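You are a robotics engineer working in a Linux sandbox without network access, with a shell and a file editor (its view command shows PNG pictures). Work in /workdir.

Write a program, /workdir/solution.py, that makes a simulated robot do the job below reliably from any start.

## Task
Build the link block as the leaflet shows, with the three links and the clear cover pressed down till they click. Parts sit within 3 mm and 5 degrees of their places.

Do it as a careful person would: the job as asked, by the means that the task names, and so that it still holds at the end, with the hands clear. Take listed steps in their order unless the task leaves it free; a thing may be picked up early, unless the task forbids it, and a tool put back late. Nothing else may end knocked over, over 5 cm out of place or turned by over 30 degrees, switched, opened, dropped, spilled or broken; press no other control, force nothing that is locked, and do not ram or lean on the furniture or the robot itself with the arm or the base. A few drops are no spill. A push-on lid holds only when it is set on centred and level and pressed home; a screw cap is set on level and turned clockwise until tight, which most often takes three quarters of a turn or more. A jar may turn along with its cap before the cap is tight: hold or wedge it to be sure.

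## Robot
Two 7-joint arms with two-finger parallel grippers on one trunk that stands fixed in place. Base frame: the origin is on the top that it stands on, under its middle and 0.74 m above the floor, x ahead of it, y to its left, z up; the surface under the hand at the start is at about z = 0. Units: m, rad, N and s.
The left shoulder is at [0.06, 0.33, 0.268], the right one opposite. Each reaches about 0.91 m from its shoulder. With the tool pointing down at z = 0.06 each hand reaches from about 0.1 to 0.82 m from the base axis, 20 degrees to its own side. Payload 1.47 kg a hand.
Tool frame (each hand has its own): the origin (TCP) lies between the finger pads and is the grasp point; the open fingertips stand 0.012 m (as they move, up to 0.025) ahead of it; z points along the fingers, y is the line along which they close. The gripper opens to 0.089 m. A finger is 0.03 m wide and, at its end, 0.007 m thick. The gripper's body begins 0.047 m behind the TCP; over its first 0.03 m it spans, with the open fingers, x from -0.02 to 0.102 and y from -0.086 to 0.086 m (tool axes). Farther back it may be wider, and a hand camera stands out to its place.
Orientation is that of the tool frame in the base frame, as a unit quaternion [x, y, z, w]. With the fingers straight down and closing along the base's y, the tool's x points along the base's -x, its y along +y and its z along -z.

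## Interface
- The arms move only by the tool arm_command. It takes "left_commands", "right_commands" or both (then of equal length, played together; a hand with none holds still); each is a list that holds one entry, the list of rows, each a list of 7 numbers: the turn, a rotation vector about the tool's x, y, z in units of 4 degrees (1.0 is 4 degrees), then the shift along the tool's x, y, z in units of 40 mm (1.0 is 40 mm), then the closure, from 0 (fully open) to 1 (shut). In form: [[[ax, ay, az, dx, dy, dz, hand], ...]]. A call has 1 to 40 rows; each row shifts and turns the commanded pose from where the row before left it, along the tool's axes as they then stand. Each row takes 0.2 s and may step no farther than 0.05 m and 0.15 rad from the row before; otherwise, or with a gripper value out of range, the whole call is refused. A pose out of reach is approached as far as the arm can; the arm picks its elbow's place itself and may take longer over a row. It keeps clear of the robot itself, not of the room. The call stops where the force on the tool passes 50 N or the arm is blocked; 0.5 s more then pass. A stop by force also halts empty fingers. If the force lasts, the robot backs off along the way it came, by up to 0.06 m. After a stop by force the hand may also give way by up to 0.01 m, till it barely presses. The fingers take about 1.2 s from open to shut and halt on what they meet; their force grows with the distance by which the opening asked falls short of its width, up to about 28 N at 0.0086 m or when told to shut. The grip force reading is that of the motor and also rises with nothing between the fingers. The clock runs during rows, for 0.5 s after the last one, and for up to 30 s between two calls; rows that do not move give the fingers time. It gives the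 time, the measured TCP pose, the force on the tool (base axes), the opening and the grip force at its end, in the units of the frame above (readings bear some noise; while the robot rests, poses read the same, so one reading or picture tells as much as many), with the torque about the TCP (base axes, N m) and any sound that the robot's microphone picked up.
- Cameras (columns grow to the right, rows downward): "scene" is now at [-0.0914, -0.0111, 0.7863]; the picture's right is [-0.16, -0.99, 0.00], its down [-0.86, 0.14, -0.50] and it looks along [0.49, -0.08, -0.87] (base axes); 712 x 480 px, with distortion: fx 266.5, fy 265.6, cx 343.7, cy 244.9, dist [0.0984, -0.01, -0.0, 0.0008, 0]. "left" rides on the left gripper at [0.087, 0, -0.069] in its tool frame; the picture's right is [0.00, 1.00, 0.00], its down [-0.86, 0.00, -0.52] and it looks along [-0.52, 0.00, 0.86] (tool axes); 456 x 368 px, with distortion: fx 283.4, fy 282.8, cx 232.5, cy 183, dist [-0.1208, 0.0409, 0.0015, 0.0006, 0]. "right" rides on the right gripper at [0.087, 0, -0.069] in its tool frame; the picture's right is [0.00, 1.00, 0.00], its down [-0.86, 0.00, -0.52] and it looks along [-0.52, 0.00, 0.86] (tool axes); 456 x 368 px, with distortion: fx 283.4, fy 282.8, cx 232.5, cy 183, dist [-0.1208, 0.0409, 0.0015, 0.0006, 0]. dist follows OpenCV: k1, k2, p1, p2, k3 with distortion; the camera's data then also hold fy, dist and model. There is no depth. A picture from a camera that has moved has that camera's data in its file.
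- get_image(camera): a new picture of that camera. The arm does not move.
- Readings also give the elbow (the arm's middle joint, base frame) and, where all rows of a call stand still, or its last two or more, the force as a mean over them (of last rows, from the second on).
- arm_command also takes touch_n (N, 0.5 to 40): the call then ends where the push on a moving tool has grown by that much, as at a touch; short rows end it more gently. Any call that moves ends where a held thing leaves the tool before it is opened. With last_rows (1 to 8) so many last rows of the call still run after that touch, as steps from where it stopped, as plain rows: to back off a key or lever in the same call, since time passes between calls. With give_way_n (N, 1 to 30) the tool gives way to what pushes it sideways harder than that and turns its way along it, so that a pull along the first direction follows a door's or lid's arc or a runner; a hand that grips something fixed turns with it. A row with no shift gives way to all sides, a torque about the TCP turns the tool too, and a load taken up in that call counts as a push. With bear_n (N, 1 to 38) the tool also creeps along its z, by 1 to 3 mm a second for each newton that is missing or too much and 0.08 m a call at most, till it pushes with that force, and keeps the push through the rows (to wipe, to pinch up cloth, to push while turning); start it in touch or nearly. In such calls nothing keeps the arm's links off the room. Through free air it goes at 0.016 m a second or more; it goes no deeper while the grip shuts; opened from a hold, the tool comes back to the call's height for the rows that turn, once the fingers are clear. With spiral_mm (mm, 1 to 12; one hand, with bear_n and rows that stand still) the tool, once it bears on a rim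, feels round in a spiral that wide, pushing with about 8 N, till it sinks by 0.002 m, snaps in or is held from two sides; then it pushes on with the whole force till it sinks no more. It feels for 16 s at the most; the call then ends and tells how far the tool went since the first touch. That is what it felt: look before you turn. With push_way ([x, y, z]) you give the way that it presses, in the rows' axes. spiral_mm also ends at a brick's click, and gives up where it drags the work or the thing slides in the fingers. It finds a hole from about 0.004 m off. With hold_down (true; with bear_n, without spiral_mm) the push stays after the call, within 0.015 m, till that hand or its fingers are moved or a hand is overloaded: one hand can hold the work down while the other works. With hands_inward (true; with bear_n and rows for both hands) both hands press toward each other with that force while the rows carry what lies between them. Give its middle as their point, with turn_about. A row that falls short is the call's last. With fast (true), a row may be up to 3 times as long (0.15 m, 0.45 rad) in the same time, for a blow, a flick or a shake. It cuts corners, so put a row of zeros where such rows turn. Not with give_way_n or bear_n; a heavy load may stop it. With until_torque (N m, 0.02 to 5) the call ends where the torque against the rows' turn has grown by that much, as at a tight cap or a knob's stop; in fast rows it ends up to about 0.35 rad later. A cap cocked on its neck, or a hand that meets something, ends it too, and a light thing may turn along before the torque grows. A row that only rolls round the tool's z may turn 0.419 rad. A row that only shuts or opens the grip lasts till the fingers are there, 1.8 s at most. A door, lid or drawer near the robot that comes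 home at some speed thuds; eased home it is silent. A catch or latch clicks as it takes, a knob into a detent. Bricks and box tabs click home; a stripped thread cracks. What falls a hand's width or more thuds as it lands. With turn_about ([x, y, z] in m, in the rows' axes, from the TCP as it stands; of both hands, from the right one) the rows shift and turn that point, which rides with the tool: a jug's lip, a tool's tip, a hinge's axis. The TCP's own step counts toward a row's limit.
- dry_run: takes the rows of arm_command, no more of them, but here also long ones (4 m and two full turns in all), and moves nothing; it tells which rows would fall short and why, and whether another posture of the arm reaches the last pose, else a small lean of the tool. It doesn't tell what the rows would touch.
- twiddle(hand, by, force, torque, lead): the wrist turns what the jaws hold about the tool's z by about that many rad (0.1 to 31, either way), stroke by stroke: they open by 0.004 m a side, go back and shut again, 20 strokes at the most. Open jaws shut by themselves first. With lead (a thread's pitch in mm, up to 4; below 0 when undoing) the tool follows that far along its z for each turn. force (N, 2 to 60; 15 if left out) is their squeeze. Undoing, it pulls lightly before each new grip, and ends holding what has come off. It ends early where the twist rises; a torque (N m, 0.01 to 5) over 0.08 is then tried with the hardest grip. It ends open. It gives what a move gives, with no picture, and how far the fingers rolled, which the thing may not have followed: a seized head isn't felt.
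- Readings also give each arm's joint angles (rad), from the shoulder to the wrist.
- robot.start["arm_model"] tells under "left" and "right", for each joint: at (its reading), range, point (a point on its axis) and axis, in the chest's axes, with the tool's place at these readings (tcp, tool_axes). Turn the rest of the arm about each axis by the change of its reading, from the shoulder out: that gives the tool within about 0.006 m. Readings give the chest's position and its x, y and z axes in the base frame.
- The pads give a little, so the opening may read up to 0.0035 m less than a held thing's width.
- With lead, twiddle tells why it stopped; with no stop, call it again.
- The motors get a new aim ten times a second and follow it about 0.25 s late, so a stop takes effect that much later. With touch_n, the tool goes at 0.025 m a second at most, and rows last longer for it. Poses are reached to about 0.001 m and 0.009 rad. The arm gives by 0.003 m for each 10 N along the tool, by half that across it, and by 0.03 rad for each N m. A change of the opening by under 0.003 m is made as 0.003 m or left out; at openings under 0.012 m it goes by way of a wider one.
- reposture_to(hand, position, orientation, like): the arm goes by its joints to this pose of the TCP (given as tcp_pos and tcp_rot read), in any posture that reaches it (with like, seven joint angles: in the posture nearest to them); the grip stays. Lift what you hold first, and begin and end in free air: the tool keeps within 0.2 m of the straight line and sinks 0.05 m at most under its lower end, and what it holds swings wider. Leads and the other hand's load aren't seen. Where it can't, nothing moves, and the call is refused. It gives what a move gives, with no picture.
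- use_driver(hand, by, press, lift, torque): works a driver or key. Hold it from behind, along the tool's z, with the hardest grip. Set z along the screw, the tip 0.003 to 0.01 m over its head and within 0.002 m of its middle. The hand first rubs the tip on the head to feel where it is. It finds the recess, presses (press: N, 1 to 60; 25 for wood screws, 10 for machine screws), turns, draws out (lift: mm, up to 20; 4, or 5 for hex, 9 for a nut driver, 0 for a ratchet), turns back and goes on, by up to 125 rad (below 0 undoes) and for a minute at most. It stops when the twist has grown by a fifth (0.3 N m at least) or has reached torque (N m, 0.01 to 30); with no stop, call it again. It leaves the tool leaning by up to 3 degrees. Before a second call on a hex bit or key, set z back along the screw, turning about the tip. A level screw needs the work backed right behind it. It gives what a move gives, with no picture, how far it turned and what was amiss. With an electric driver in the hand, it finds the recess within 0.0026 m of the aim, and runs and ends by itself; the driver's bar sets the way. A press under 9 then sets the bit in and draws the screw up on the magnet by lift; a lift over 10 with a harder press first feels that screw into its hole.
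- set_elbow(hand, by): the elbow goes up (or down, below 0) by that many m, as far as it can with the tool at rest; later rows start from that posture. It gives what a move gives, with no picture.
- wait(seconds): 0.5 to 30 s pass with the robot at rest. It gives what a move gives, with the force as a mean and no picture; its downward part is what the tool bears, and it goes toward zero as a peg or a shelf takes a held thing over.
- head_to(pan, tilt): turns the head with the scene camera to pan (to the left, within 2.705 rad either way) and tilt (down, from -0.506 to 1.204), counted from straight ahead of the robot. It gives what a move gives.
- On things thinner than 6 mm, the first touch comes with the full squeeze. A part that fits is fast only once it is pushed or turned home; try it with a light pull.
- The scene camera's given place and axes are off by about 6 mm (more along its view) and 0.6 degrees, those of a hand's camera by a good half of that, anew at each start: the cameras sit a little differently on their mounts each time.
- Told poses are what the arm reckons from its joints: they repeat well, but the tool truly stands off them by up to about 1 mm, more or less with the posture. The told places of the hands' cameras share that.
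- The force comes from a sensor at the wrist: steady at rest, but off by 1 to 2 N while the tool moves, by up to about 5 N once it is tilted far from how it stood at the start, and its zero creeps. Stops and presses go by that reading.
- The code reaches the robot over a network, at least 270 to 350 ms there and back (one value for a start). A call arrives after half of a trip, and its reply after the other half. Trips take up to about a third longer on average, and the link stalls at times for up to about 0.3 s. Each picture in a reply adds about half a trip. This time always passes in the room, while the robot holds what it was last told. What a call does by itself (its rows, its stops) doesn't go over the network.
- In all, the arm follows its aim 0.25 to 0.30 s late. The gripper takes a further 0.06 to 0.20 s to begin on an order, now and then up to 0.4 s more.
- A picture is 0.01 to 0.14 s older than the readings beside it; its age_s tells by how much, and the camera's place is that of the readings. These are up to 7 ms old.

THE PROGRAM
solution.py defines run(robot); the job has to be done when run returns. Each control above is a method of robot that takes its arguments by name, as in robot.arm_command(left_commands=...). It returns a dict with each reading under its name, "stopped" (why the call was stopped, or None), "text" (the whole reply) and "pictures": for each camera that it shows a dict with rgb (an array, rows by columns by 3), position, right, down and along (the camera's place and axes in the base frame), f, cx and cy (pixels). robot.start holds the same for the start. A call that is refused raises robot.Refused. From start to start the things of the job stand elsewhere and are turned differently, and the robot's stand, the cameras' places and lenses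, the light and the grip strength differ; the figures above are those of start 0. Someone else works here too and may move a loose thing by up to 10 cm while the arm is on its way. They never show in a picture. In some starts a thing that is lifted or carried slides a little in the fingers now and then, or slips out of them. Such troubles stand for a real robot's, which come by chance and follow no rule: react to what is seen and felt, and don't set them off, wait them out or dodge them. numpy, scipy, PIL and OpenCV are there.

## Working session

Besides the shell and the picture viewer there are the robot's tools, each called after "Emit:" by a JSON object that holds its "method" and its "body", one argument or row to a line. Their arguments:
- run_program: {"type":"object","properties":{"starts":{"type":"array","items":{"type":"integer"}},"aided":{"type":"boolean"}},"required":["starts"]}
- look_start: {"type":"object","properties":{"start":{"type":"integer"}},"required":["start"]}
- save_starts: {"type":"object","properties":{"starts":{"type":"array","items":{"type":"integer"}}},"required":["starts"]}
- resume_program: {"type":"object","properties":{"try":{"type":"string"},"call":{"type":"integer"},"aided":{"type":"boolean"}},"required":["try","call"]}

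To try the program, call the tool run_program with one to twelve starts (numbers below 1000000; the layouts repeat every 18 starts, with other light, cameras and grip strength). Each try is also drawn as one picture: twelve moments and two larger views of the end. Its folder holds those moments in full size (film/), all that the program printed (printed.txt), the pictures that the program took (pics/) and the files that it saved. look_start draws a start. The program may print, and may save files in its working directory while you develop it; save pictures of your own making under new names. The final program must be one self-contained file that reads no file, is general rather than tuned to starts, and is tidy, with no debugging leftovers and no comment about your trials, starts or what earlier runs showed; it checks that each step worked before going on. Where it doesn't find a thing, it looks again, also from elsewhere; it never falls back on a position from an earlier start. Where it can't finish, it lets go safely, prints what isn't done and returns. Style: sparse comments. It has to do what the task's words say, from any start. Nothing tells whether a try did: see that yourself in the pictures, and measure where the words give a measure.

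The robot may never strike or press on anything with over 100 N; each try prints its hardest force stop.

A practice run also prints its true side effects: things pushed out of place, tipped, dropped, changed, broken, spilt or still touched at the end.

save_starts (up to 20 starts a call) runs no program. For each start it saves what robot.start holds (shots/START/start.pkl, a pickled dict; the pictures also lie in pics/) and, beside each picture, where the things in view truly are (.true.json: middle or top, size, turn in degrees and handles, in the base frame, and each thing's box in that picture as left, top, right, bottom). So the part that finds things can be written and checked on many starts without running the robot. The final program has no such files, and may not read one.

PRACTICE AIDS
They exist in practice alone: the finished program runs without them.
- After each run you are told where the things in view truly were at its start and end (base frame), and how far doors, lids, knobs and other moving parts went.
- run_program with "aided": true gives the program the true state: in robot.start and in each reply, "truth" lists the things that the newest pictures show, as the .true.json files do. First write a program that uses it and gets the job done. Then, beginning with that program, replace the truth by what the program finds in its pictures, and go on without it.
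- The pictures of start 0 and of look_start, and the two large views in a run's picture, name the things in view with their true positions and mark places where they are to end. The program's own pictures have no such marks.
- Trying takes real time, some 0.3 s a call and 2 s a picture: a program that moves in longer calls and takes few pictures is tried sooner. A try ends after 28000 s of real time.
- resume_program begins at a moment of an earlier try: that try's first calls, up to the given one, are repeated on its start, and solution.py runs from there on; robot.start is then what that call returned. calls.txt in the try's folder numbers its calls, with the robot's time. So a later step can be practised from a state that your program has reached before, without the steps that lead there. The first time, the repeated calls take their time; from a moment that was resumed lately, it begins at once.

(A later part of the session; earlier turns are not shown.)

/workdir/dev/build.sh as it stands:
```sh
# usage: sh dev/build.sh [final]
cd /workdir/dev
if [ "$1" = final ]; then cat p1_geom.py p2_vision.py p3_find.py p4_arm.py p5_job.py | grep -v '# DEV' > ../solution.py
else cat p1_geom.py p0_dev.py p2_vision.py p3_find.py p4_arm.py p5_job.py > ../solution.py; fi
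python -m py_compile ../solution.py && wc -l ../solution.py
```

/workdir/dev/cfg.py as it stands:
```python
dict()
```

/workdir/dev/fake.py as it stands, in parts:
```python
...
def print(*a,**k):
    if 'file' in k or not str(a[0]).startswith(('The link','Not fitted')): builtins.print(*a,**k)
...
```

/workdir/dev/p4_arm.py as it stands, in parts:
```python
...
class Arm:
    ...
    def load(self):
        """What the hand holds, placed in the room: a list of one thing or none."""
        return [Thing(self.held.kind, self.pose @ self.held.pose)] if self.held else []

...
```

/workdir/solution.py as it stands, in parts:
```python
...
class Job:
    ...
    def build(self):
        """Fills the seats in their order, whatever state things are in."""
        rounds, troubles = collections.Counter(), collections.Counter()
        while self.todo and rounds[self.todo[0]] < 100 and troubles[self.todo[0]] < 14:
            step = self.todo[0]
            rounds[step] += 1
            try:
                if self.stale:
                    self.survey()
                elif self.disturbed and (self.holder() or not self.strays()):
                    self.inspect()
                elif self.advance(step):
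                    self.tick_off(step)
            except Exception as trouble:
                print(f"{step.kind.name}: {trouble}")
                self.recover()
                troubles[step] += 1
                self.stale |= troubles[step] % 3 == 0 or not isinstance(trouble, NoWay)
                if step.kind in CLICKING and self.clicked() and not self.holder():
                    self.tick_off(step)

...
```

View /workdir/runs/041_start4002/film.png

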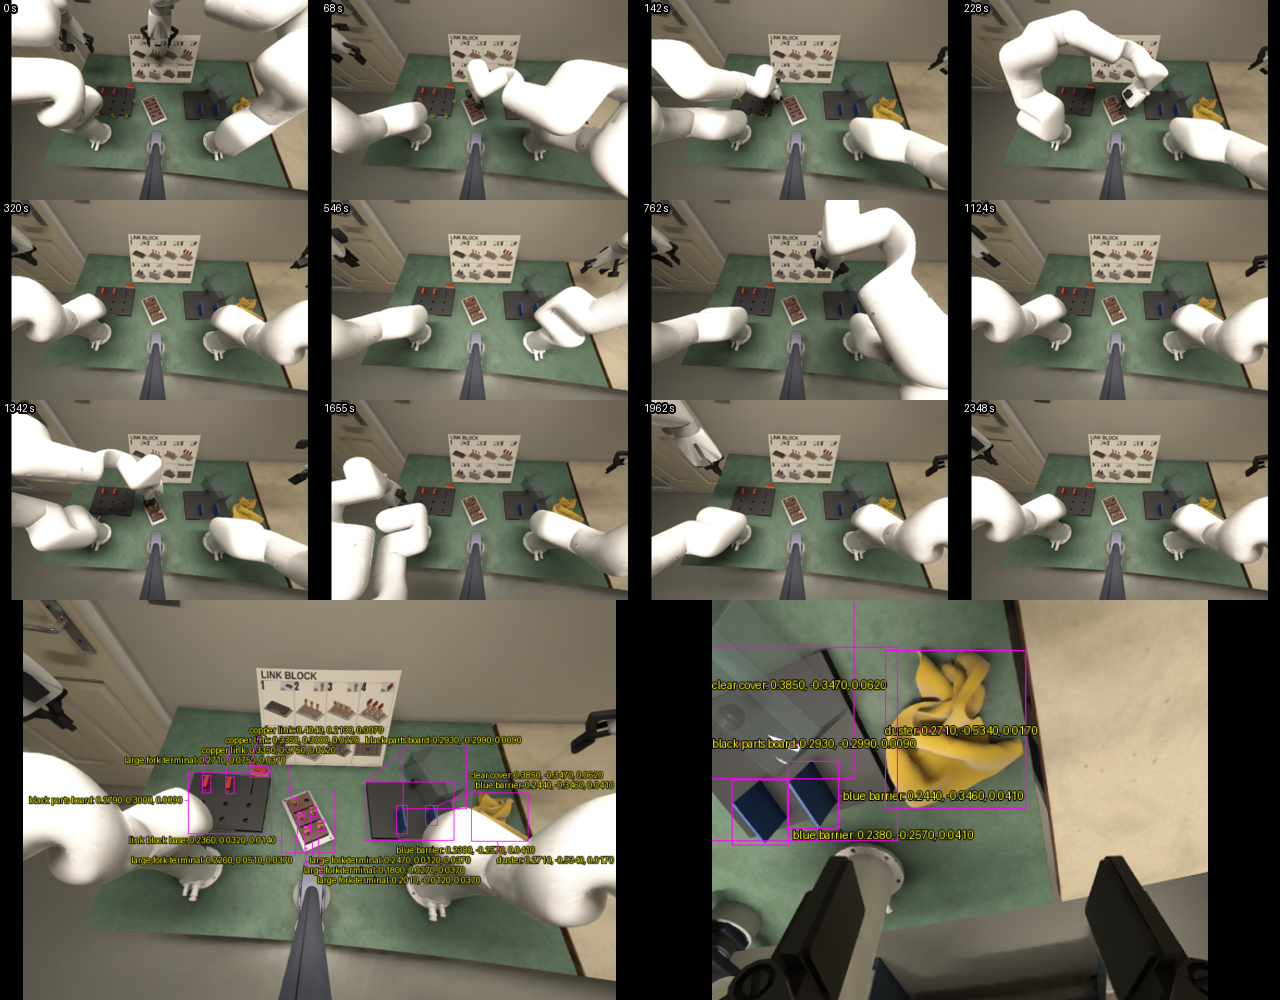

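```bash
cd /workdir; ls runs/041_start4002 runs/041_start4002/pics | head -40; ls runs/041_start4002/pics | wc -l; head -c 1500 runs/041_start4002/calls.txt; wc runs/041_start4002/calls.txt; cat dev/offl.py
```

```text
runs/041_start4002:
calls.txt
film
film.png
pics
printed.txt
solution.py

runs/041_start4002/pics:
000_left.json
000_left.png
000_right.json
000_right.png
000_scene.json
000_scene.png
007_left.json
007_left.png
009_left.json
009_left.png
012_left.json
012_left.png
014_left.json
014_left.png
017_left.json
017_left.png
021_right.json
021_right.png
023_right.json
023_right.png
026_right.json
026_right.png
028_right.json
028_right.png
031_right.json
031_right.png
034_right.json
034_right.png
037_right.json
037_right.png
039_right.json
552
1 1.2 s arm_command
2 2.3 s arm_command
3 8.8 s reposture_to
4 15.7 s reposture_to
5 16.0 s get_image
6 18.5 s arm_command
7 18.9 s get_image
8 26.8 s arm_command
9 27.2 s get_image
10 30.8 s arm_command
11 31.2 s get_image
12 33.5 s arm_command
13 33.9 s get_image
14 36.6 s arm_command
15 43.0 s reposture_to
16 43.3 s get_image
17 47.2 s arm_command
18 47.6 s get_image
19 55.5 s arm_command
20 55.9 s get_image
21 60.1 s arm_command
22 60.5 s get_image
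23 64.0 s arm_command
24 64.4 s get_image
25 68.2 s arm_command
26 68.5 s get_image
27 76.5 s arm_command
28 76.9 s get_image
29 80.3 s arm_command
30 80.8 s get_image
31 85.1 s arm_command
32 89.0 s arm_command
33 89.4 s get_image
34 92.9 s arm_command
35 93.2 s get_image
36 101.2 s arm_command
37 101.6 s get_image
38 133.9 s arm_command
39 138.2 s arm_command
40 138.5 s get_image
41 139.9 s arm_command
42 142.2 s arm_command
43 143.9 s arm_command
44 145.0 s arm_command
45 147.2 s arm_command
46 147.6 s get_image
47 149.1 s arm_command
48 151.6 s arm_command
49 153.7 s arm_command
50 155.8 s arm_command
51 157.3 s arm_command
52 158.4 s arm_command
53 158.8 s get_image
54 162.0 s arm_command
55 165.6 s arm_command
56 166.0 s get_image
57 167.6 s arm_command
58 170.1 s arm_command
59 172.7 s arm_command
60 173.8 s arm_command
61 176.9 s arm_command
62 178.0 s arm_command
63 178.4 s get_image
64 179.9 s arm_command
65 182.8 s arm_command
66 185.2 s arm_command
67 186.7 s arm_command
68 188.2 s arm_command
69 188.5 s get_image
7  765  3060 18193 runs/041_start4002/calls.txt
import json,glob,sys,types
exec(compile(open('/workdir/tmp/final_029.py' if len(sys.argv)<2 or not sys.argv[1].endswith('.py') else sys.argv[1]).read(),'sol','exec'))
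np.set_printoptions(precision=1,suppress=True,linewidth=200)
class A:
    def __init__(s,n): s.name=n; s.mat=None; s.camera_fix=np.eye(4); s.width=0.0888; s.pose=shift(5,5,5)
L,R=A('left'),A('right'); L.other=R; R.other=L
def view(d,n,width=0.0888):
    f=glob.glob(f'/workdir/runs/{d}/pics/{n:03d}_[lr]*.png')[0]; a=L if 'left' in f else R
    p=json.load(open(f[:-3]+'json')); p['rgb']=cv2.imread(f)[...,::-1]
    c=shift(*p['position']); c[:3,:3]=Rotation.from_matrix(np.array([p[k] for k in('right','down','along')]).T).as_matrix()
    a.pose=c@inverse(CAMERA_MOUNT); a.width=width; a.other.pose=shift(5,5,5)
    return View(p,a)
def show(t): return f'{t.kind.name} {t.pose[:3,3]*1000} {heading(t.pose[:3,0]):.1f}'
```

```bash
cd /workdir; python - <<'EOF'
import json, glob, numpy as np
calls=[l.split() for l in open('runs/041_start4002/calls.txt')]
gi=[(int(c[0]),float(c[1])) for c in calls if c[3]=='get_image']
fs=sorted(glob.glob('runs/041_start4002/pics/*.json'))
fs=[f for f in fs if '/000_' not in f]
print(len(gi),len(fs))
for (n,t),f in zip(gi,fs):
    p=json.load(open(f)); pos=np.array(p['position']); al=np.array(p['along'])
    hit=pos-al*pos[2]/al[2]
    if np.linalg.norm(hit[:2]-(0.14,0.35))<0.12 and pos[2]<0.32: print(n,t,f[-13:-5],(pos*1000).round(),(hit[:2]*1000).round(),al.round(2))
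EOF
```

```text
273 273
56 166.0 072_left [382. 405. 168.] [211. 362.] [-0.7  -0.18 -0.69]
72 194.1 091_left [171.  47. 125.] [168. 276.] [-0.01  0.88 -0.48]
87 218.2 108_left [318. 239. 106.] [ 51. 293.] [-0.91  0.18 -0.36]
102 249.4 125_left [144. 589. 105.] [199. 316.] [ 0.19 -0.92 -0.35]
108 262.8 132_left [304. -91. 141.] [125. 241.] [-0.44  0.83 -0.35]
117 279.5 142_left [318. 388. 105.] [ 54. 343.] [-0.92 -0.16 -0.37]
157 402.7 188_left [197. 316. 216.] [198. 446.] [ 0.    0.52 -0.86]
159 406.0 190_left [304. 392. 216.] [174. 392.] [-0.52  0.   -0.86]
161 409.3 192_left [197. 469. 216.] [197. 339.] [ 0.   -0.52 -0.86]
164 420.4 195_left [194. 350. 183.] [151. 364.] [-0.23  0.08 -0.97]
238 677.2 277_left [198. 316. 216.] [197. 446.] [-0.    0.52 -0.85]
240 680.5 279_left [304. 393. 216.] [173. 393.] [-0.52  0.   -0.85]
242 683.6 282_left [197. 470. 216.] [197. 338.] [ 0.   -0.52 -0.85]
245 693.9 285_left [197. 348. 184.] [151. 365.] [-0.24  0.09 -0.97]
277 801.9 319_left [186. 325. 216.] [186. 455.] [ 0.    0.52 -0.86]
280 808.0 323_left [292. 402. 215.] [162. 402.] [-0.52  0.   -0.86]
321 955.4 367_left [198. 318. 216.] [199. 449.] [ 0.    0.52 -0.86]
323 958.8 369_left [305. 395. 216.] [174. 395.] [-0.52 -0.   -0.86]
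325 962.1 371_left [198. 472. 216.] [198. 340.] [ 0.   -0.52 -0.85]
328 973.2 374_left [194. 350. 183.] [151. 366.] [-0.23  0.08 -0.97]
366 1094.1 414_left [197. 316. 216.] [197. 447.] [-0.    0.52 -0.86]
368 1097.4 416_left [304. 393. 216.] [173. 393.] [-0.52 -0.   -0.85]
370 1100.6 418_left [197. 469. 216.] [198. 339.] [ 0.   -0.52 -0.86]
373 1109.8 421_left [194. 350. 183.] [151. 364.] [-0.23  0.08 -0.97]
413 1235.2 463_left [197. 317. 216.] [198. 449.] [ 0.    0.52 -0.85]
415 1238.5 465_left [305. 394. 216.] [173. 395.] [-0.52  0.   -0.85]
417 1241.8 467_left [198. 471. 217.] [198. 341.] [-0.   -0.51 -0.86]
451 1360.0 503_left [196. 318. 211.] [195. 446.] [-0.    0.52 -0.86]
454 1366.2 506_left [301. 395. 211.] [173. 395.] [-0.52  0.   -0.85]
494 1502.3 548_left [198. 316. 216.] [198. 447.] [ 0.    0.52 -0.86]
496 1505.6 550_left [304. 393. 216.] [174. 393.] [-0.52 -0.   -0.86]
498 1508.7 552_left [198. 470. 216.] [197. 339.] [-0.   -0.52 -0.86]
501 1519.2 555_left [197. 344. 183.] [152. 365.] [-0.24  0.11 -0.96]
543 1651.3 598_left [286. 405. 234.] [144. 405.] [-0.52  0.   -0.85]
545 1655.1 601_left [179. 481. 234.] [179. 340.] [ 0.   -0.52 -0.86]
583 1790.5 640_left [194. 318. 211.] [195. 445.] [ 0.    0.52 -0.86]
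586 1797.4 643_left [301. 395. 212.] [174. 396.] [-0.51  0.   -0.86]
625 1924.6 683_left [198. 316. 216.] [199. 447.] [ 0.    0.52 -0.86]
627 1927.9 685_left [305. 392. 216.] [173. 394.] [-0.52  0.01 -0.85]
629 1931.1 687_left [198. 470. 217.] [198. 339.] [-0.   -0.52 -0.86]
668 2049.1 727_left [197. 315. 216.] [198. 445.] [ 0.    0.52 -0.86]
670 2052.3 729_left [304. 392. 216.] [174. 392.] [-0.52  0.   -0.86]
672 2055.3 731_left [198. 469. 216.] [199. 338.] [ 0.   -0.52 -0.85]
710 2187.9 771_left [195. 318. 211.] [195. 447.] [-0.    0.52 -0.85]
713 2194.7 774_left [302. 395. 212.] [174. 395.] [-0.52 -0.   -0.86]
754 2322.5 816_left [286. 405. 234.] [144. 405.] [-0.52  0.   -0.85]
756 2326.4 818_left [178. 481. 234.] [179. 340.] [ 0.   -0.52 -0.86]
```

```bash
cd /workdir; python - <<'EOF'
import cv2, numpy as np
ns=[142,188,190,192,195,279,285,369,374,548,552,555]
ims=[]
for n in ns:
    im=cv2.imread(f'runs/041_start4002/pics/{n:03d}_left.png'); cv2.putText(im,str(n),(5,20),0,0.7,(0,255,255),2); ims.append(im)
cv2.imwrite('tmp/v.png',np.vstack([np.hstack(ims[i:i+4]) for i in range(0,12,4)]))
EOF
sed -n 112,175p runs/041_start4002/calls.txt | tr '\n' ';'
```

```text
112 271.4 s arm_command;113 272.8 s arm_command;114 273.2 s get_image;115 275.4 s arm_command;116 279.1 s arm_command;117 279.5 s get_image;118 281.6 s arm_command;119 283.9 s arm_command;120 285.6 s arm_command;121 286.8 s arm_command;122 287.6 s arm_command;123 288.7 s arm_command;124 291.2 s arm_command;125 292.6 s reposture_to;126 294.4 s reposture_to;127 299.5 s arm_command;128 299.9 s get_image;129 302.1 s arm_command;130 302.5 s get_image;131 310.4 s arm_command;132 310.8 s get_image;133 314.3 s arm_command;134 314.6 s get_image;135 317.1 s arm_command;136 317.4 s get_image;137 320.3 s arm_command;138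 323.6 s arm_command;139 323.9 s get_image;140 326.4 s reposture_to;141 326.8 s get_image;142 334.7 s arm_command;143 335.1 s get_image;144 338.8 s arm_command;145 339.2 s get_image;146 342.1 s arm_command;147 342.6 s get_image;148 374.5 s arm_command;149 378.1 s arm_command;150 380.0 s arm_command;151 380.4 s get_image;152 383.9 s arm_command;153 384.2 s get_image;154 392.1 s arm_command;155 392.5 s get_image;156 402.3 s reposture_to;157 402.7 s get_image;158 405.7 s reposture_to;159 406.0 s get_image;160 408.8 s reposture_to;161 409.3 s get_image;162 416.8 s arm_command;163 420.1 s reposture_to;164 420.4 s get_image;165 421.9 s arm_command;166 423.7 s arm_command;167 424.8 s arm_command;168 428.1 s arm_command;169 430.7 s reposture_to;170 432.1 s reposture_to;171 438.4 s reposture_to;172 438.8 s get_image;173 441.2 s reposture_to;174 441.6 s get_image;175 449.5 s arm_command;
```

View /workdir/tmp/v.png

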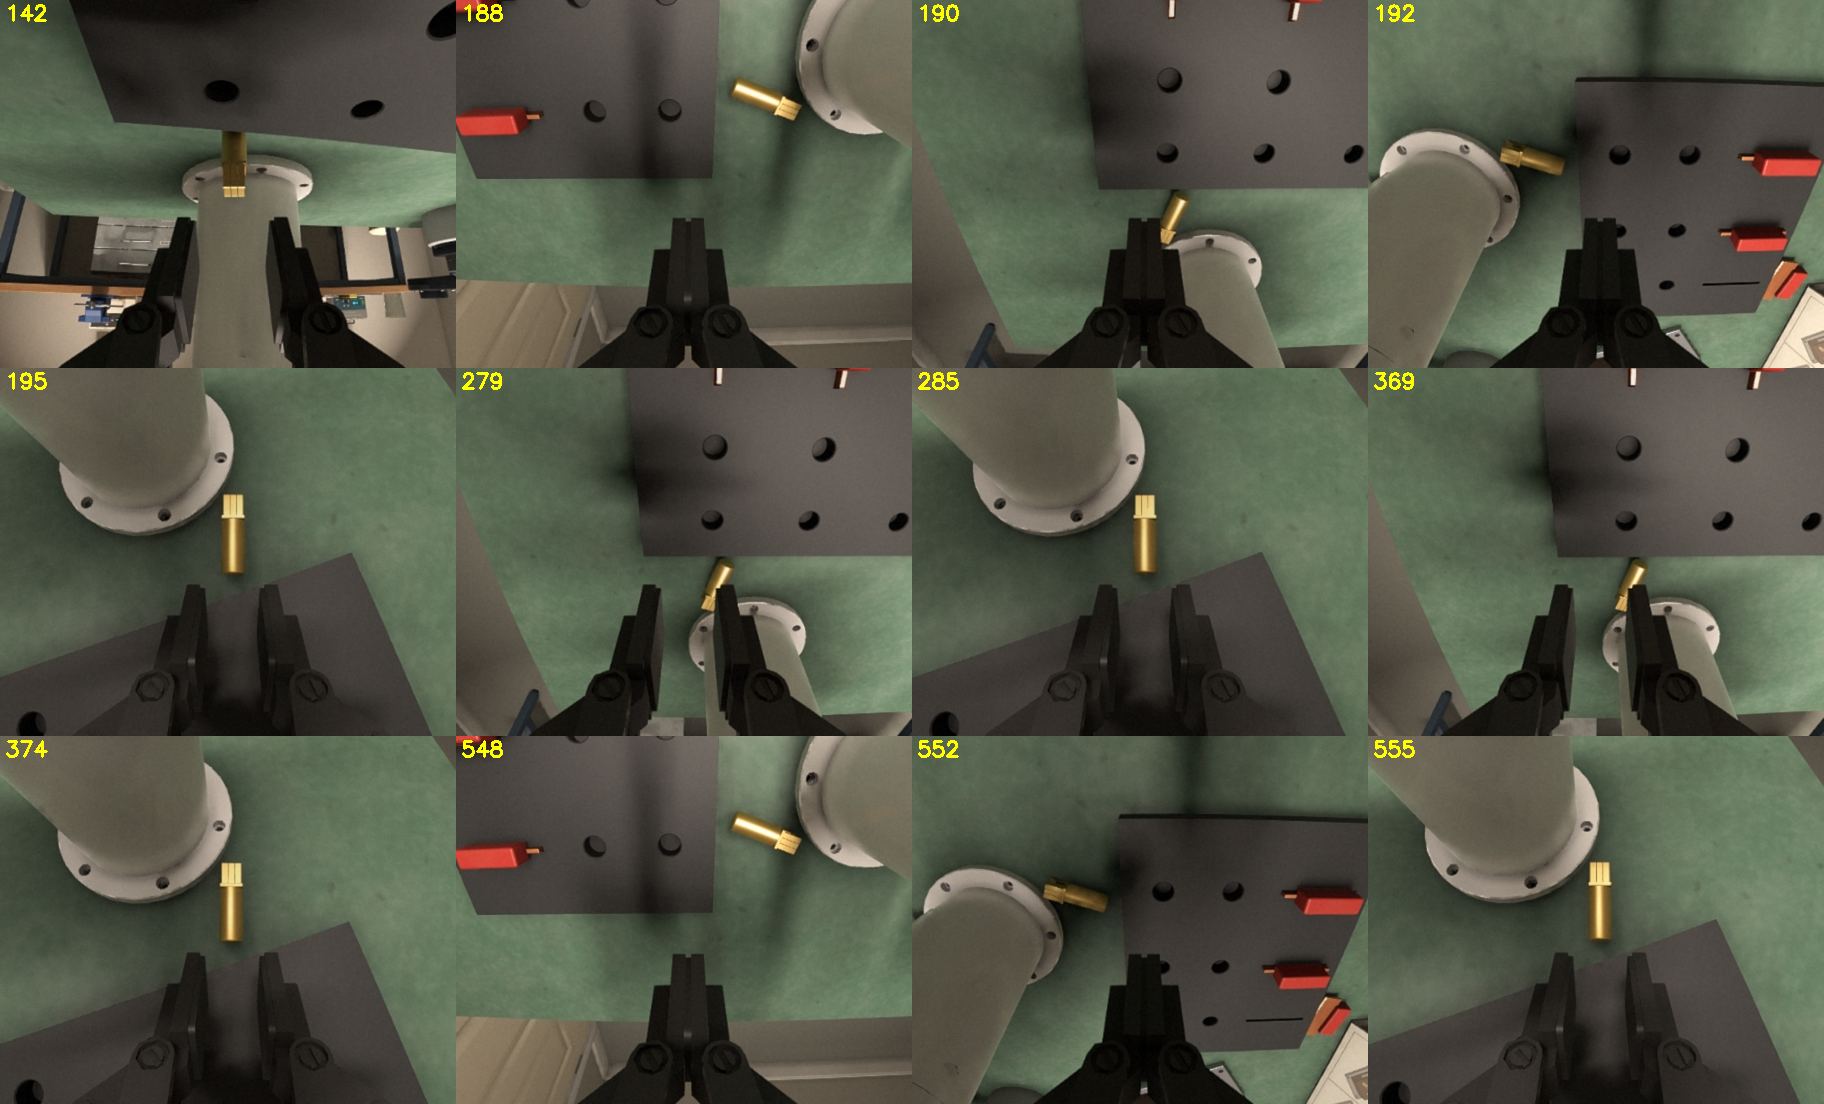

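```bash
cd /workdir; cat dev/mc.py; cat dev/t2.sh; sed -n 1,140p dev/fake.py; echo "dict(fitted=5)" > dev/cfg.py; sh dev/build.sh
```

```text
exec(open('/workdir/dev/fake.py').read().rsplit('if __name__',1)[0])
def print(*a,**k):
    if 'file' in k or k.get('flush'): builtins.print(*a,**k)
TILTS={TERMINAL:[('y',90),('y',90),('x',90),('x',180)],LINK:[('y',90),('y',90),('y',90),('x',180),('x',90)],BARRIER:[('y',90)],COVER:[('x',90),('x',90),('x',0),('y',90),('x',146),('y',164)]}
def scene(seed,kinds):
    rng=np.random.default_rng(seed); n=int(rng.integers(18)); k=int(rng.choice(kinds)); kind=STEPS[k].kind
    f=Fake(n); j=FakeJob(Logged(f)); j.fake=f; j.T=T=things_of(n); j.used=[]; j.stale=False
    j.base=[t for t in T if t.kind is BASE][0]; j.furniture=[t for t in T if t.kind in(BOARD,LEAFLET)]
    later={s.kind for s in STEPS[k+1:]}; j.loose=[t for t in T if t.kind in later]; j.fitted=STEPS[:k]
    for t in j.loose: t.doubtful=False
    homes=[t.middle for t in T if t.kind is kind]
    while True:
        h=homes[rng.integers(len(homes))]; u=max(0,rng.uniform(-1,1)); c=h+(j.base.middle-h)*u+rng.normal(0,0.04,3)
        tilt=TILTS[kind][rng.integers(len(TILTS[kind]))]; yaw=rng.uniform(0,360); z=0
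        for b in j.furniture:
            if b.kind is BOARD and (abs(apply(inverse(b.pose),c)[:2])<BOARD.high[:2]).all(): z=0.018
        p=flat(c[0],c[1],z,yaw)@resting(kind,turn(*tilt)); sp=carried([raised(p,0.0025)],kind.filling)
        if clearance(sp,j.blocks(),-1)[0]>0 and j.arms[0].trunk_room(sp)[0]>-0.012 and c[0]>0.07: break
    j.loose.append(Thing(kind,p,False))
    return j,k,f'{seed} L{n} {kind.name} {tilt} at {(c[:2]*1000).round().tolist()} z{z} yaw {yaw:.0f} room {1000*clearance(sp,j.blocks(j.loose[-1])[[i for i,t in enumerate([t for t in j.things(j.loose[-1]) if t.kind is not PILLAR]) if not (z and t.kind is BOARD)]],-1)[0]:.0f} foot {1000*j.arms[0].trunk_room(sp)[0]:.0f}'
if __name__=='__main__':
    for seed in list(eval(sys.argv[2]))[int(sys.argv[1])::2]:
        _NOTES=open(f'notes_mc{sys.argv[1]}.txt','w')
        j,k,d=scene(seed,eval(sys.argv[3])); t=time.time()
        for a in j.arms: a.move(raised(a.aim,0.05)); j.park(a)
        try: ok=j.fit_one()
        except KeyboardInterrupt: ok=False
        print('OK  ' if ok else 'FAIL',d,'cpu %.0f'%(time.time()-t),' '.join(j.used)[:100],j.fake.bad[:1] or '',flush=True)
export OMP_NUM_THREADS=1; f=$1; shift; python $f 0 "$@" > /tmp/o0 2>&1 & python $f 1 "$@" > /tmp/o1 2>&1; wait; cat /tmp/o0 /tmp/o1
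import os,sys,json,glob,time,pickle
os.makedirs('/workdir/tmp/fake',exist_ok=True); os.chdir('/workdir/tmp/fake')
exec(compile(open('/workdir/solution.py').read(),'/workdir/solution.py','exec'))
KINDS={'link block base':BASE,'black parts board':BOARD,'large fork terminal':TERMINAL,'copper link':LINK,'blue barrier':BARRIER,'clear cover':COVER,'link block leaflet':LEAFLET}
def layout(s):
    if os.path.exists('/workdir/dev/layouts.pkl'): return pickle.load(open('/workdir/dev/layouts.pkl','rb'))[s]
def make():
    out={}
    for s in range(18):
        T=[]
        for f in sorted(glob.glob(f'/workdir/shots/{s}/pics/*.true.json')):
            j=json.load(open(f)); T+=j if isinstance(j,list) else j.get('things',j)
        for f in glob.glob('/workdir/runs/007*/data.pkl')+glob.glob('/workdir/runs/013*/data.pkl'):
            if int(f.split('start')[1].split('/')[0])%18==s: T+=pickle.load(open(f,'rb'))['truth']
        U=[]
        for t in T:
            if 'centre' in t and not any(t['name']==u['name'] and np.linalg.norm(np.subtract(t['centre'],u['centre']))<0.005 for u in U): U.append(t)
        out[s]=U
    pickle.dump(out,open('/workdir/dev/layouts.pkl','wb'))
def things_of(s,rng=None):
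    out=[]
    for t in layout(s):
        if t['name'] not in KINDS: continue
        k=KINDS[t['name']]; tilt=t.get('tilt',0); yaw=t['yaw']
        if rng is not None and k in (TERMINAL,) : yaw=rng.uniform(0,360)
        R=np.eye(4) if tilt<10 else turn('y',tilt) if k is LINK else turn('x',tilt)
        out.append(Thing(k,flat(*t['centre'],yaw)@R@shift(*-k.middle)))
    return out
class Fake:
    class Refused(Exception): pass
    def __init__(s,n):
        s.start=pickle.load(open(f'/workdir/shots/{n}/start.pkl','rb')); s.t=0; s.grip=0
        s.A={h:Arm(s,h) for h in('left','right')}; s.swings=0; s.bad=[]
        for a in s.A.values(): a.pose=a.aim=a.chain(a.joints)[0][0]
        s.start.update(s.reply())
    def reply(s):
        r=dict(stopped=None,text='',time_s=s.t)
        for h,a in s.A.items():
            P=a.chain(a.joints)[0][0]
            r.update({h+'_tcp_pos':P[:3,3].tolist(),h+'_tcp_rot':Rotation.from_matrix(P[:3,:3]).as_quat().tolist(),h+'_joint angles':a.joints.tolist(),h+'_gripper_width':a.width,h+'_ft_force':[0,0,0],h+'_ft_torque':[0,0,0]})
        return r
    def arm_command(s,left_commands=None,right_commands=None,**kw):
        a=s.A['left' if left_commands else 'right']
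        for row in (left_commands or right_commands)[0]:
            assert np.linalg.norm(row[3:6])*0.04<=0.05 and np.radians(np.linalg.norm(row[:3])*4)<=0.15
            a.aim=a.aim@shift(*np.array(row[3:6])*0.04)@spin(np.radians(np.array(row[:3])*4))
            j,ok=a.solve(a.aim,a.joints,8); a.joints=j[0]
            if not ok[0] or a.slack(a.joints)<0: s.bad.append((_STATE['n'],a.name,a.joints.round(2).tolist()))
            a.width=s.grip if row[6]==1 else FULL_WIDTH*(1-row[6]); s.t+=0.2
        s.t+=0.9
        r=s.reply()
        if 'bear_n' in kw: r['heard']='snap'
        if 'touch_n' in kw and getattr(s,'touch',0): r['stopped']='touch'
        return r
    def reposture_to(s,hand,position,orientation,like):
        a=s.A[hand]; a.aim=shift(*position); a.aim[:3,:3]=Rotation.from_quat(orientation).as_matrix()
        s.t+=2+abs(a.joints-like).max(); a.joints=a.solve(a.aim,like,8)[0][0]; s.swings+=1
        return s.reply()
class FakeJob(Job):
    def survey(s):
        s.stale=False
        if s.base: return
        s.calibrated=True
        s.base=[t for t in s.T if t.kind is BASE][0]; s.furniture=[t for t in s.T if t.kind in(BOARD,LEAFLET)]; s.loose=[t for t in s.T if t.kind in RESTS]
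        for t in s.loose: t.doubtful=t.kind is COVER
        for arm in s.arms[::-1]:
            s.park(arm.other); n=len(s.look_around(arm,s.base.middle,0.13,heading(s.base.pose[:3,1])))
            if n<3: print('   few base views',arm.name,n)
    def check_part(s,*a): pass
    check_base=check_swing=check_part
    def check_seated(s,*a): return True
    def drag(s,arm,path,*a):
        p=min(s.loose,key=lambda t:np.linalg.norm(t.middle[:2]-path[1][:2,3])); s.used.append('drag'); s.fake.grip=0; s.fake.touch=True
        Job.drag(s,arm,path,*a); s.fake.touch=False; p.pose=path[2]@inverse(path[1])@p.pose
    def close_on(s,arm,part,grip):
        s.fake.grip=grip.width; s.used.append(f'{part.kind.name[0]}{arm.name[0].upper()}:{grip.tag}'); Job.close_on(s,arm,part,grip)
    def advance(s,step):
        if not s.holder() and not any(t.kind is step.kind for t in s.loose): s.used.append('-'); return True
        return Job.advance(s,step)
    def tick_off(s,step):
        Job.tick_off(s,step)
        if getattr(s,'one',0): raise SystemExit
    def fit_one(s):
        s.one=1
        try: s.build()
        except SystemExit: return True
        return False
    def neighbours(s,parts):
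        s.nb=Job.neighbours(s,parts); return s.nb
    def fetch(s,step):
        try: Job.fetch(s,step)
        except Trouble as e:
            s.used.append('!'+str(e)[:12])
            if s.used.count('!'+str(e)[:12])>2: raise KeyboardInterrupt
            raise
import builtins
def print(*a,**k):
    if 'file' in k or not str(a[0]).startswith(('The link','Not fitted')): builtins.print(*a,**k)
import types
Arm.look=lambda s:types.SimpleNamespace(pose=s.pose@CAMERA_MOUNT,arm=s)
def HOOK(*a): return bool(os.environ.get("HOOK"))
def refine(*a,**k): pass
def support(*a,**k): return (1,1)
def identify(part,*a): return 2,part.pose
def quality(*a,**k): return 1
def best_fit(kind,starts,*a,**k): return (0 if k else 1),starts[2]
def go(n,seed=None):
    global _NOTES
    _NOTES=open(f'notes{n}.txt','w'); _STATE['n']=0
    f=Fake(n); j=FakeJob(Logged(f)); j.fake=f; j.T=things_of(n,None if seed is None else np.random.default_rng(seed+n)); j.used=[]
    t=time.time(); j.run()
    print(n,'cpu %.0f sim %.0f swings %d'%(time.time()-t,f.t,f.swings),'OK' if len(j.fitted)==12 else 'FAILED',' '.join(u for u in j.used if not re.match(r'[tlb].:T',u))[:150],f.bad[:2],flush=True)
if __name__=='__main__':
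    if not os.path.exists('/workdir/dev/layouts.pkl'): make()
    ns=eval(sys.argv[2]) if len(sys.argv)>2 else range(18)
    for n in list(ns)[int(sys.argv[1])::2]: go(n,int(sys.argv[3]) if len(sys.argv)>3 else None)
2067 ../solution.py
```

```bash
cd /workdir; sed -i 's/troubles\[self.todo\[0\]\] < 14/troubles[self.todo[0]] < 7/' solution.py; grep -n "troubles\[self.todo" solution.py
```

```text
2022:        while self.todo and rounds[self.todo[0]] < 100 and troubles[self.todo[0]] < 7:
```

Emit:
{"method": "resume_program", "body": {
  "try": "041_start4002",
  "call": 126
}}

```text
start 4002: the program ran to its end; ended at 1507 s after 393 calls; force stops 0; side effects: none; picture: runs/042_start4002/film.png
truly, at the start (base frame, m): link block base middle [0.236, 0.032, 0.014], turned 28.0 degrees; large fork terminal middle [0.165, 0.361, 0.025], turned 101.0 degrees; large fork terminal middle [0.168, 0.191, 0.025], turned 90.0 degrees; large fork terminal middle [0.271, 0.156, 0.025], turned -15.0 degrees; large fork terminal middle [0.166, 0.269, 0.025], turned 167.0 degrees; blue barrier middle [0.238, -0.257, 0.041], turned -86.0 degrees; blue barrier middle [0.244, -0.346, 0.041], turned -86.0 degrees; copper link middle [0.336, 0.376, 0.022], turned -90.0 degrees; copper link middle [0.336, 0.301, 0.022], turned -90.0 degrees; copper link middle [0.404, 0.213, 0.007], turned 170.0 degrees; clear cover middle [0.385, -0.347, 0.062], turned -156.0 degrees; link block leaflet middle [0.548, -0.006, 0.133], turned -88.0 degrees; black parts board middle [0.28, 0.3, 0.009], turned -90.0 degrees
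truly, at the end (base frame, m): link block base middle [0.236, 0.032, 0.014], turned 28.0 degrees; large fork terminal middle [0.247, 0.012, 0.037], turned 118.0 degrees; large fork terminal middle [0.142, 0.367, 0.008], turned 70.0 degrees; large fork terminal middle [0.271, 0.075, 0.037], turned 118.0 degrees; large fork terminal middle [0.226, 0.051, 0.037], turned 118.0 degrees; large fork terminal middle [0.18, 0.027, 0.037], turned -62.0 degrees; large fork terminal middle [0.201, -0.012, 0.037], turned 118.0 degrees; blue barrier middle [0.238, -0.257, 0.041], turned -86.0 degrees; blue barrier middle [0.244, -0.346, 0.041], turned -86.0 degrees; copper link middle [0.335, 0.376, 0.022], turned -90.0 degrees; copper link middle [0.335, 0.301, 0.022], turned -90.0 degrees; copper link middle [0.404, 0.213, 0.007], turned 170.0 degrees; clear cover middle [0.385, -0.347, 0.062], turned -156.0 degrees; duster middle [0.271, -0.534, 0.017], its own corners [[0.335, -0.604, 0.001], [0.371, -0.527, 0.009], [0.181, -0.489, 0.001], [0.21, -0.626, 0.001]], 27% lying open; black parts board middle [0.293, -0.299, 0.009], turned -86.0 degrees; black parts board middle [0.279, 0.3, 0.009], turned -90.0 degrees
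terminal: the left hand did not get where it should: None
terminal: the fingers did not close right on the terminal
terminal: the left hand did not get where it should: None
terminal: the left hand did not get where it should: None
terminal: the left hand did not get where it should: None
terminal: the left hand did not get where it should: None
terminal: the left hand did not get where it should: None
Not fitted: terminal, link, link, link, barrier, barrier, cover
```

```bash
cd /workdir; cp tmp/final_041.py solution.py; cut -c1-200 runs/042_start4002/notes.txt | grep -v "  base"; ls -la --time-style=full-iso runs/042_start4002/ runs/042_start4002/pics | sed -n '1,22p'; uptime
```

```text
31/366 calibrated right [-4.4  1.  -2.3] [0.22, 0.27, -0.11] 3 0.71
38/386 calibrated left [0.8 0.7 2.6] [0.17, -0.2, -0.02] 3 0.74
38/386 label 2.33
38/386 survey [('t?', np.float64(1.16), [142.0, 367.0, 7.0], 90), ('l?', np.float64(1.5), [404.0, 213.0, 7.0], 90), ('l', np.float64(1.37), [335.0, 301.0, 22.0], 0), ('l', np.float64(1.31), [335.0, 37
44/428 inspect 3
44/428   seated (0.1 0.1 0.1|0.0 0.0 -0.3) 1.53
44/428   seated (0.0 0.1 0.2|0.0 0.0 0.4) 1.52
44/428   seated (-0.1 -0.1 -0.3|0.0 0.0 -1.0) 1.52
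44/428   seated (0.0 0.0 0.5|0.0 0.0 0.5) 1.55
44/428   seated (0.0 -0.0 0.5|0.0 0.0 -0.4) 1.55
51/447   examined terminal 2 1.33 ('(0.1 0.5 0.0|0.0 -0.0 0.6)', [142.0, 368.0, 7.0], [-0.0, 1.0, -0.0])
51/447 drag left [161.9 366.4  44.1] [161.9 436.4  44.1] [-0.57, 0.0, -0.82]
55/461 TROUBLE the left hand did not get where it should: None 
79/514 survey [('t?', np.float64(1.14), [142.0, 368.0, 7.0], 90), ('l?', np.float64(1.43), [404.0, 213.0, 7.0], 90), ('l', np.float64(1.32), [336.0, 301.0, 22.0], 0), ('l', np.float64(1.27), [335.0, 3
86/556 inspect 3
86/556   seated (0.0 0.0 -0.3|0.0 0.0 -0.5) 1.53
86/556   seated (0.1 0.0 -0.2|0.0 0.0 0.4) 1.49
86/556   seated (0.0 0.1 -0.3|0.0 0.0 -1.1) 1.54
86/556   seated (-0.0 -0.0 0.1|0.0 0.0 0.4) 1.52
86/556   seated (0.0 -0.1 0.1|0.0 0.0 -0.5) 1.55
92/572   examined terminal 3 1.32 ('(0.1 0.1 0.0|-0.0 -0.0 0.5)', [142.0, 367.0, 7.0], [-0.0, 1.0, -0.0])
92/572 take terminal left S14-n[0, 6, 19] [142. 367.   7.]
95/583   part (0.5 -0.1 1.1|0.6 0.6 -0.5) 1.41
98/588   grip w 0.0 (-0.6 0.1 -11.8|-0.2 0.2 0.0) [1.3 0.  1.2]
100/591 TROUBLE the fingers did not close right on the terminal 
124/654 survey [('t?', np.float64(1.19), [489.0, -641.0, 4.0], 94), ('l?', np.float64(1.49), [404.0, 213.0, 7.0], 90), ('l', np.float64(1.35), [335.0, 301.0, 22.0], 0), ('l', np.float64(1.27), [335.0,
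131/698 inspect 3
131/698   seated (0.1 0.1 0.2|0.0 0.0 -0.7) 1.53
131/698   seated (0.0 0.1 0.1|0.0 0.0 0.2) 1.52
131/698   seated (-0.1 0.0 -0.2|0.0 0.0 -1.4) 1.44
131/698   seated (-0.0 -0.0 0.1|0.0 0.0 -0.1) 1.5
131/698   seated (0.1 0.1 0.0|0.0 0.0 -0.3) 1.57
138/719   examined terminal 3 0.68 ('(-32.1 -6.2 0.9|5.0 -3.8 9.1)', [457.0, -643.0, 7.0], [-1.0, 0.0, 0.0])
163/785 survey [('t?', np.float64(1.14), [142.0, 367.0, 7.0], 90), ('l?', np.float64(1.49), [404.0, 213.0, 7.0], 90), ('l', np.float64(1.34), [336.0, 301.0, 22.0], 0), ('l', np.float64(1.28), [336.0, 
171/832 inspect 3
171/832   seated (0.1 0.0 -0.1|0.0 0.0 -0.6) 1.5
171/832   seated (0.1 -0.0 -0.1|0.0 0.0 0.3) 1.51
171/832   seated (-0.1 0.0 -0.3|0.0 0.0 -0.8) 1.49
171/832   seated (-0.0 -0.0 0.4|0.0 0.0 0.4) 1.5
171/832   seated (0.1 0.0 -0.1|0.0 0.0 -0.2) 1.53
177/849   examined terminal 3 1.39 ('(0.0 0.5 0.0|0.0 0.0 0.7)', [142.0, 367.0, 7.0], [-0.0, 1.0, -0.0])
177/849 drag left [161.5 367.5  44.1] [161.5 437.5  44.1] [-0.41, -0.41, -0.82]
182/864 TROUBLE the left hand did not get where it should: None 
206/920 survey [('t?', np.float64(1.0), [126.0, 373.0, 25.0], 180), ('l?', np.float64(1.44), [404.0, 213.0, 7.0], 90), ('l', np.float64(1.33), [336.0, 301.0, 22.0], 0), ('l', np.float64(1.25), [335.0,
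213/969 inspect 3
213/969   seated (0.1 0.1 -0.1|0.0 0.0 -0.5) 1.52
213/969   seated (0.1 0.1 -0.2|0.0 0.0 0.7) 1.54
213/969   seated (0.0 -0.0 -0.3|0.0 0.0 -0.6) 1.53
213/969   seated (-0.1 0.1 -0.1|0.0 0.0 0.1) 1.48
213/969   seated (0.2 0.0 -0.4|0.0 0.0 -0.7) 1.52
219/987   examined terminal 3 1.39 ('(40.0 -13.9 -43.0|26.7 86.0 -3.4)', [142.0, 367.0, 7.0], [-0.0, 1.0, -0.0])
219/987 drag left [162.3 366.3  44.1] [162.3 436.3  44.1] [-0.57, 0.0, -0.82]
223/1000 TROUBLE the left hand did not get where it should: None 
248/1064 survey [('t?', np.float64(1.19), [140.0, 369.0, 2.0], 87), ('l?', np.float64(1.48), [404.0, 213.0, 7.0], 90), ('l', np.float64(1.34), [336.0, 301.0, 22.0], 0), ('l', np.float64(1.29), [335.0,
256/1109 inspect 3
256/1109   seated (0.1 0.1 0.2|0.0 0.0 -0.6) 1.51
256/1109   seated (0.1 0.0 0.1|0.0 0.0 0.9) 1.47
256/1109   seated (-0.1 0.1 -0.1|0.0 0.0 -0.8) 1.51
256/1109   seated (-0.0 -0.0 -0.0|0.0 0.0 0.5) 1.5
256/1109   seated (0.1 -0.0 0.2|0.0 0.0 -0.8) 1.51
262/1128   examined terminal 2 1.35 ('(-0.3 -2.0 -0.0|-0.0 -0.0 -5.9)', [140.0, 369.0, 2.0], [-0.04, 1.0, 0.06])
262/1128 drag left [159.7 369.1  38.6] [159.7 439.1  38.6] [-0.41, -0.41, -0.82]
267/1141 TROUBLE the left hand did not get where it should: None 
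291/1198 survey [('t?', np.float64(1.17), [142.0, 368.0, 7.0], 90), ('l?', np.float64(1.5), [404.0, 213.0, 7.0], 90), ('l', np.float64(1.36), [336.0, 301.0, 22.0], 0), ('l', np.float64(1.27), [336.0, 
298/1234 inspect 3
298/1234   seated (0.1 0.0 0.3|0.0 0.0 -0.3) 1.51
298/1234   seated (0.0 0.0 0.3|0.0 0.0 0.3) 1.51
298/1234   seated (-0.0 0.1 -0.2|0.0 0.0 -1.5) 1.49
298/1234   seated (0.0 -0.0 0.4|0.0 0.0 -0.3) 1.5
298/1234   seated (0.0 -0.1 0.4|0.0 0.0 -0.8) 1.51
304/1250   examined terminal 3 1.41 ('(0.1 0.1 1.0|1.5 0.8 -0.2)', [143.0, 368.0, 9.0], [-0.02, 1.0, 0.02])
304/1250 drag left [162.4 366.4  45.4] [162.4 436.4  45.4] [-0.57, 0.0, -0.82]
331/1316 survey [('t?', np.float64(1.14), [142.0, 367.0, 7.0], 90), ('l?', np.float64(1.43), [404.0, 213.0, 7.0], 90), ('l', np.float64(1.32), [336.0, 301.0, 22.0], 0), ('l', np.float64(1.26), [335.0,
338/1353 inspect 3
338/1353   seated (0.1 0.0 0.0|0.0 0.0 -0.4) 1.51
338/1353   seated (0.2 0.0 -0.2|0.0 0.0 0.4) 1.5
338/1353   seated (0.0 0.1 -0.3|0.0 0.0 -1.1) 1.51
338/1353   seated (-0.0 -0.0 -0.2|0.0 0.0 0.2) 1.55
338/1353   seated (0.0 -0.1 0.4|0.0 0.0 -0.9) 1.55
344/1368   examined terminal 3 1.34 ('(-0.1 0.3 0.0|-0.0 -0.0 0.5)', [142.0, 367.0, 7.0], [-0.0, 1.0, -0.0])
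344/1368 drag left [161.4 367.6  44.1] [161.4 437.6  44.1] [-0.41, -0.41, -0.82]
348/1380 TROUBLE the left hand did not get where it should: None 
372/1432 survey [('t?', np.float64(1.2), [140.0, 369.0, 2.0], 87), ('l?', np.float64(1.49), [404.0, 213.0, 7.0], 90), ('l', np.float64(1.34), [335.0, 301.0, 22.0], 0), ('l', np.float64(1.3), [335.0, 3
379/1469 inspect 3
379/1469   seated (0.2 0.0 0.7|0.0 0.0 -0.6) 1.54
379/1469   seated (0.0 -0.0 0.4|0.0 0.0 0.4) 1.51
379/1469   seated (-0.1 -0.0 -0.2|0.0 0.0 -0.5) 1.49
379/1469   seated (0.0 0.1 0.3|0.0 0.0 0.4) 1.51
379/1469   seated (-0.0 0.0 0.5|0.0 0.0 -0.6) 1.56
385/1488   examined terminal 2 1.35 ('(-0.4 -2.2 0.0|0.0 0.0 -5.7)', [140.0, 369.0, 2.0], [-0.04, 1.0, 0.05])
385/1488 drag left [159.5 369.   38.5] [159.5 439.   38.5] [-0.41, -0.41, -0.82]
390/1500 TROUBLE the left hand did not get where it should: None 
runs/042_start4002/:
total 75120
drwxr-xr-x   4 agent agent     4096 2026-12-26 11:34:13.009115372 +0000 .
drwxr-xr-x 127 agent agent     4096 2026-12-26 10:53:17.528997985 +0000 ..
-rw-r--r--   1 agent agent    12182 1970-01-01 00:00:00.000000000 +0000 calls.txt
-rw-r--r--   1 agent agent    28727 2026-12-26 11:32:22.017110066 +0000 exam.pkl
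drwxr-xr-x   2 agent agent     4096 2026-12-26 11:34:12.985115371 +0000 film
-rw-r--r--   1 agent agent  1381194 1970-01-01 00:00:00.000000000 +0000 film.png
-rw-r--r--   1 agent agent    59033 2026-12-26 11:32:50.932254218 +0000 log.txt
-rw-r--r--   1 agent agent     8930 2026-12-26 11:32:41.914454370 +0000 notes.txt
drwxr-xr-x   2 agent agent    12288 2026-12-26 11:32:17.722644442 +0000 pics
-rw-r--r--   1 agent agent      470 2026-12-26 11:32:50.932254218 +0000 printed.txt
-rw-r--r--   1 agent agent 75268347 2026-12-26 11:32:50.932254218 +0000 replies.pkl
-rw-r--r--   1 agent agent   104968 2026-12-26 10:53:17.536103337 +0000 solution.py

runs/042_start4002/pics:
total 34988
drwxr-xr-x 2 agent agent  12288 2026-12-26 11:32:17.722644442 +0000 .
drwxr-xr-x 4 agent agent   4096 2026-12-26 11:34:13.009115372 +0000 ..
-rw-r--r-- 1 agent agent    272 1970-01-01 00:00:00.000000000 +0000 158_left.json
-rw-r--r-- 1 agent agent 238683 1970-01-01 00:00:00.000000000 +0000 158_left.png
-rw-r--r-- 1 agent agent    274 1970-01-01 00:00:00.000000000 +0000 160_left.json
 11:34:38 up 18:33,  0 users,  load average: 0.02, 0.11, 0.15
```

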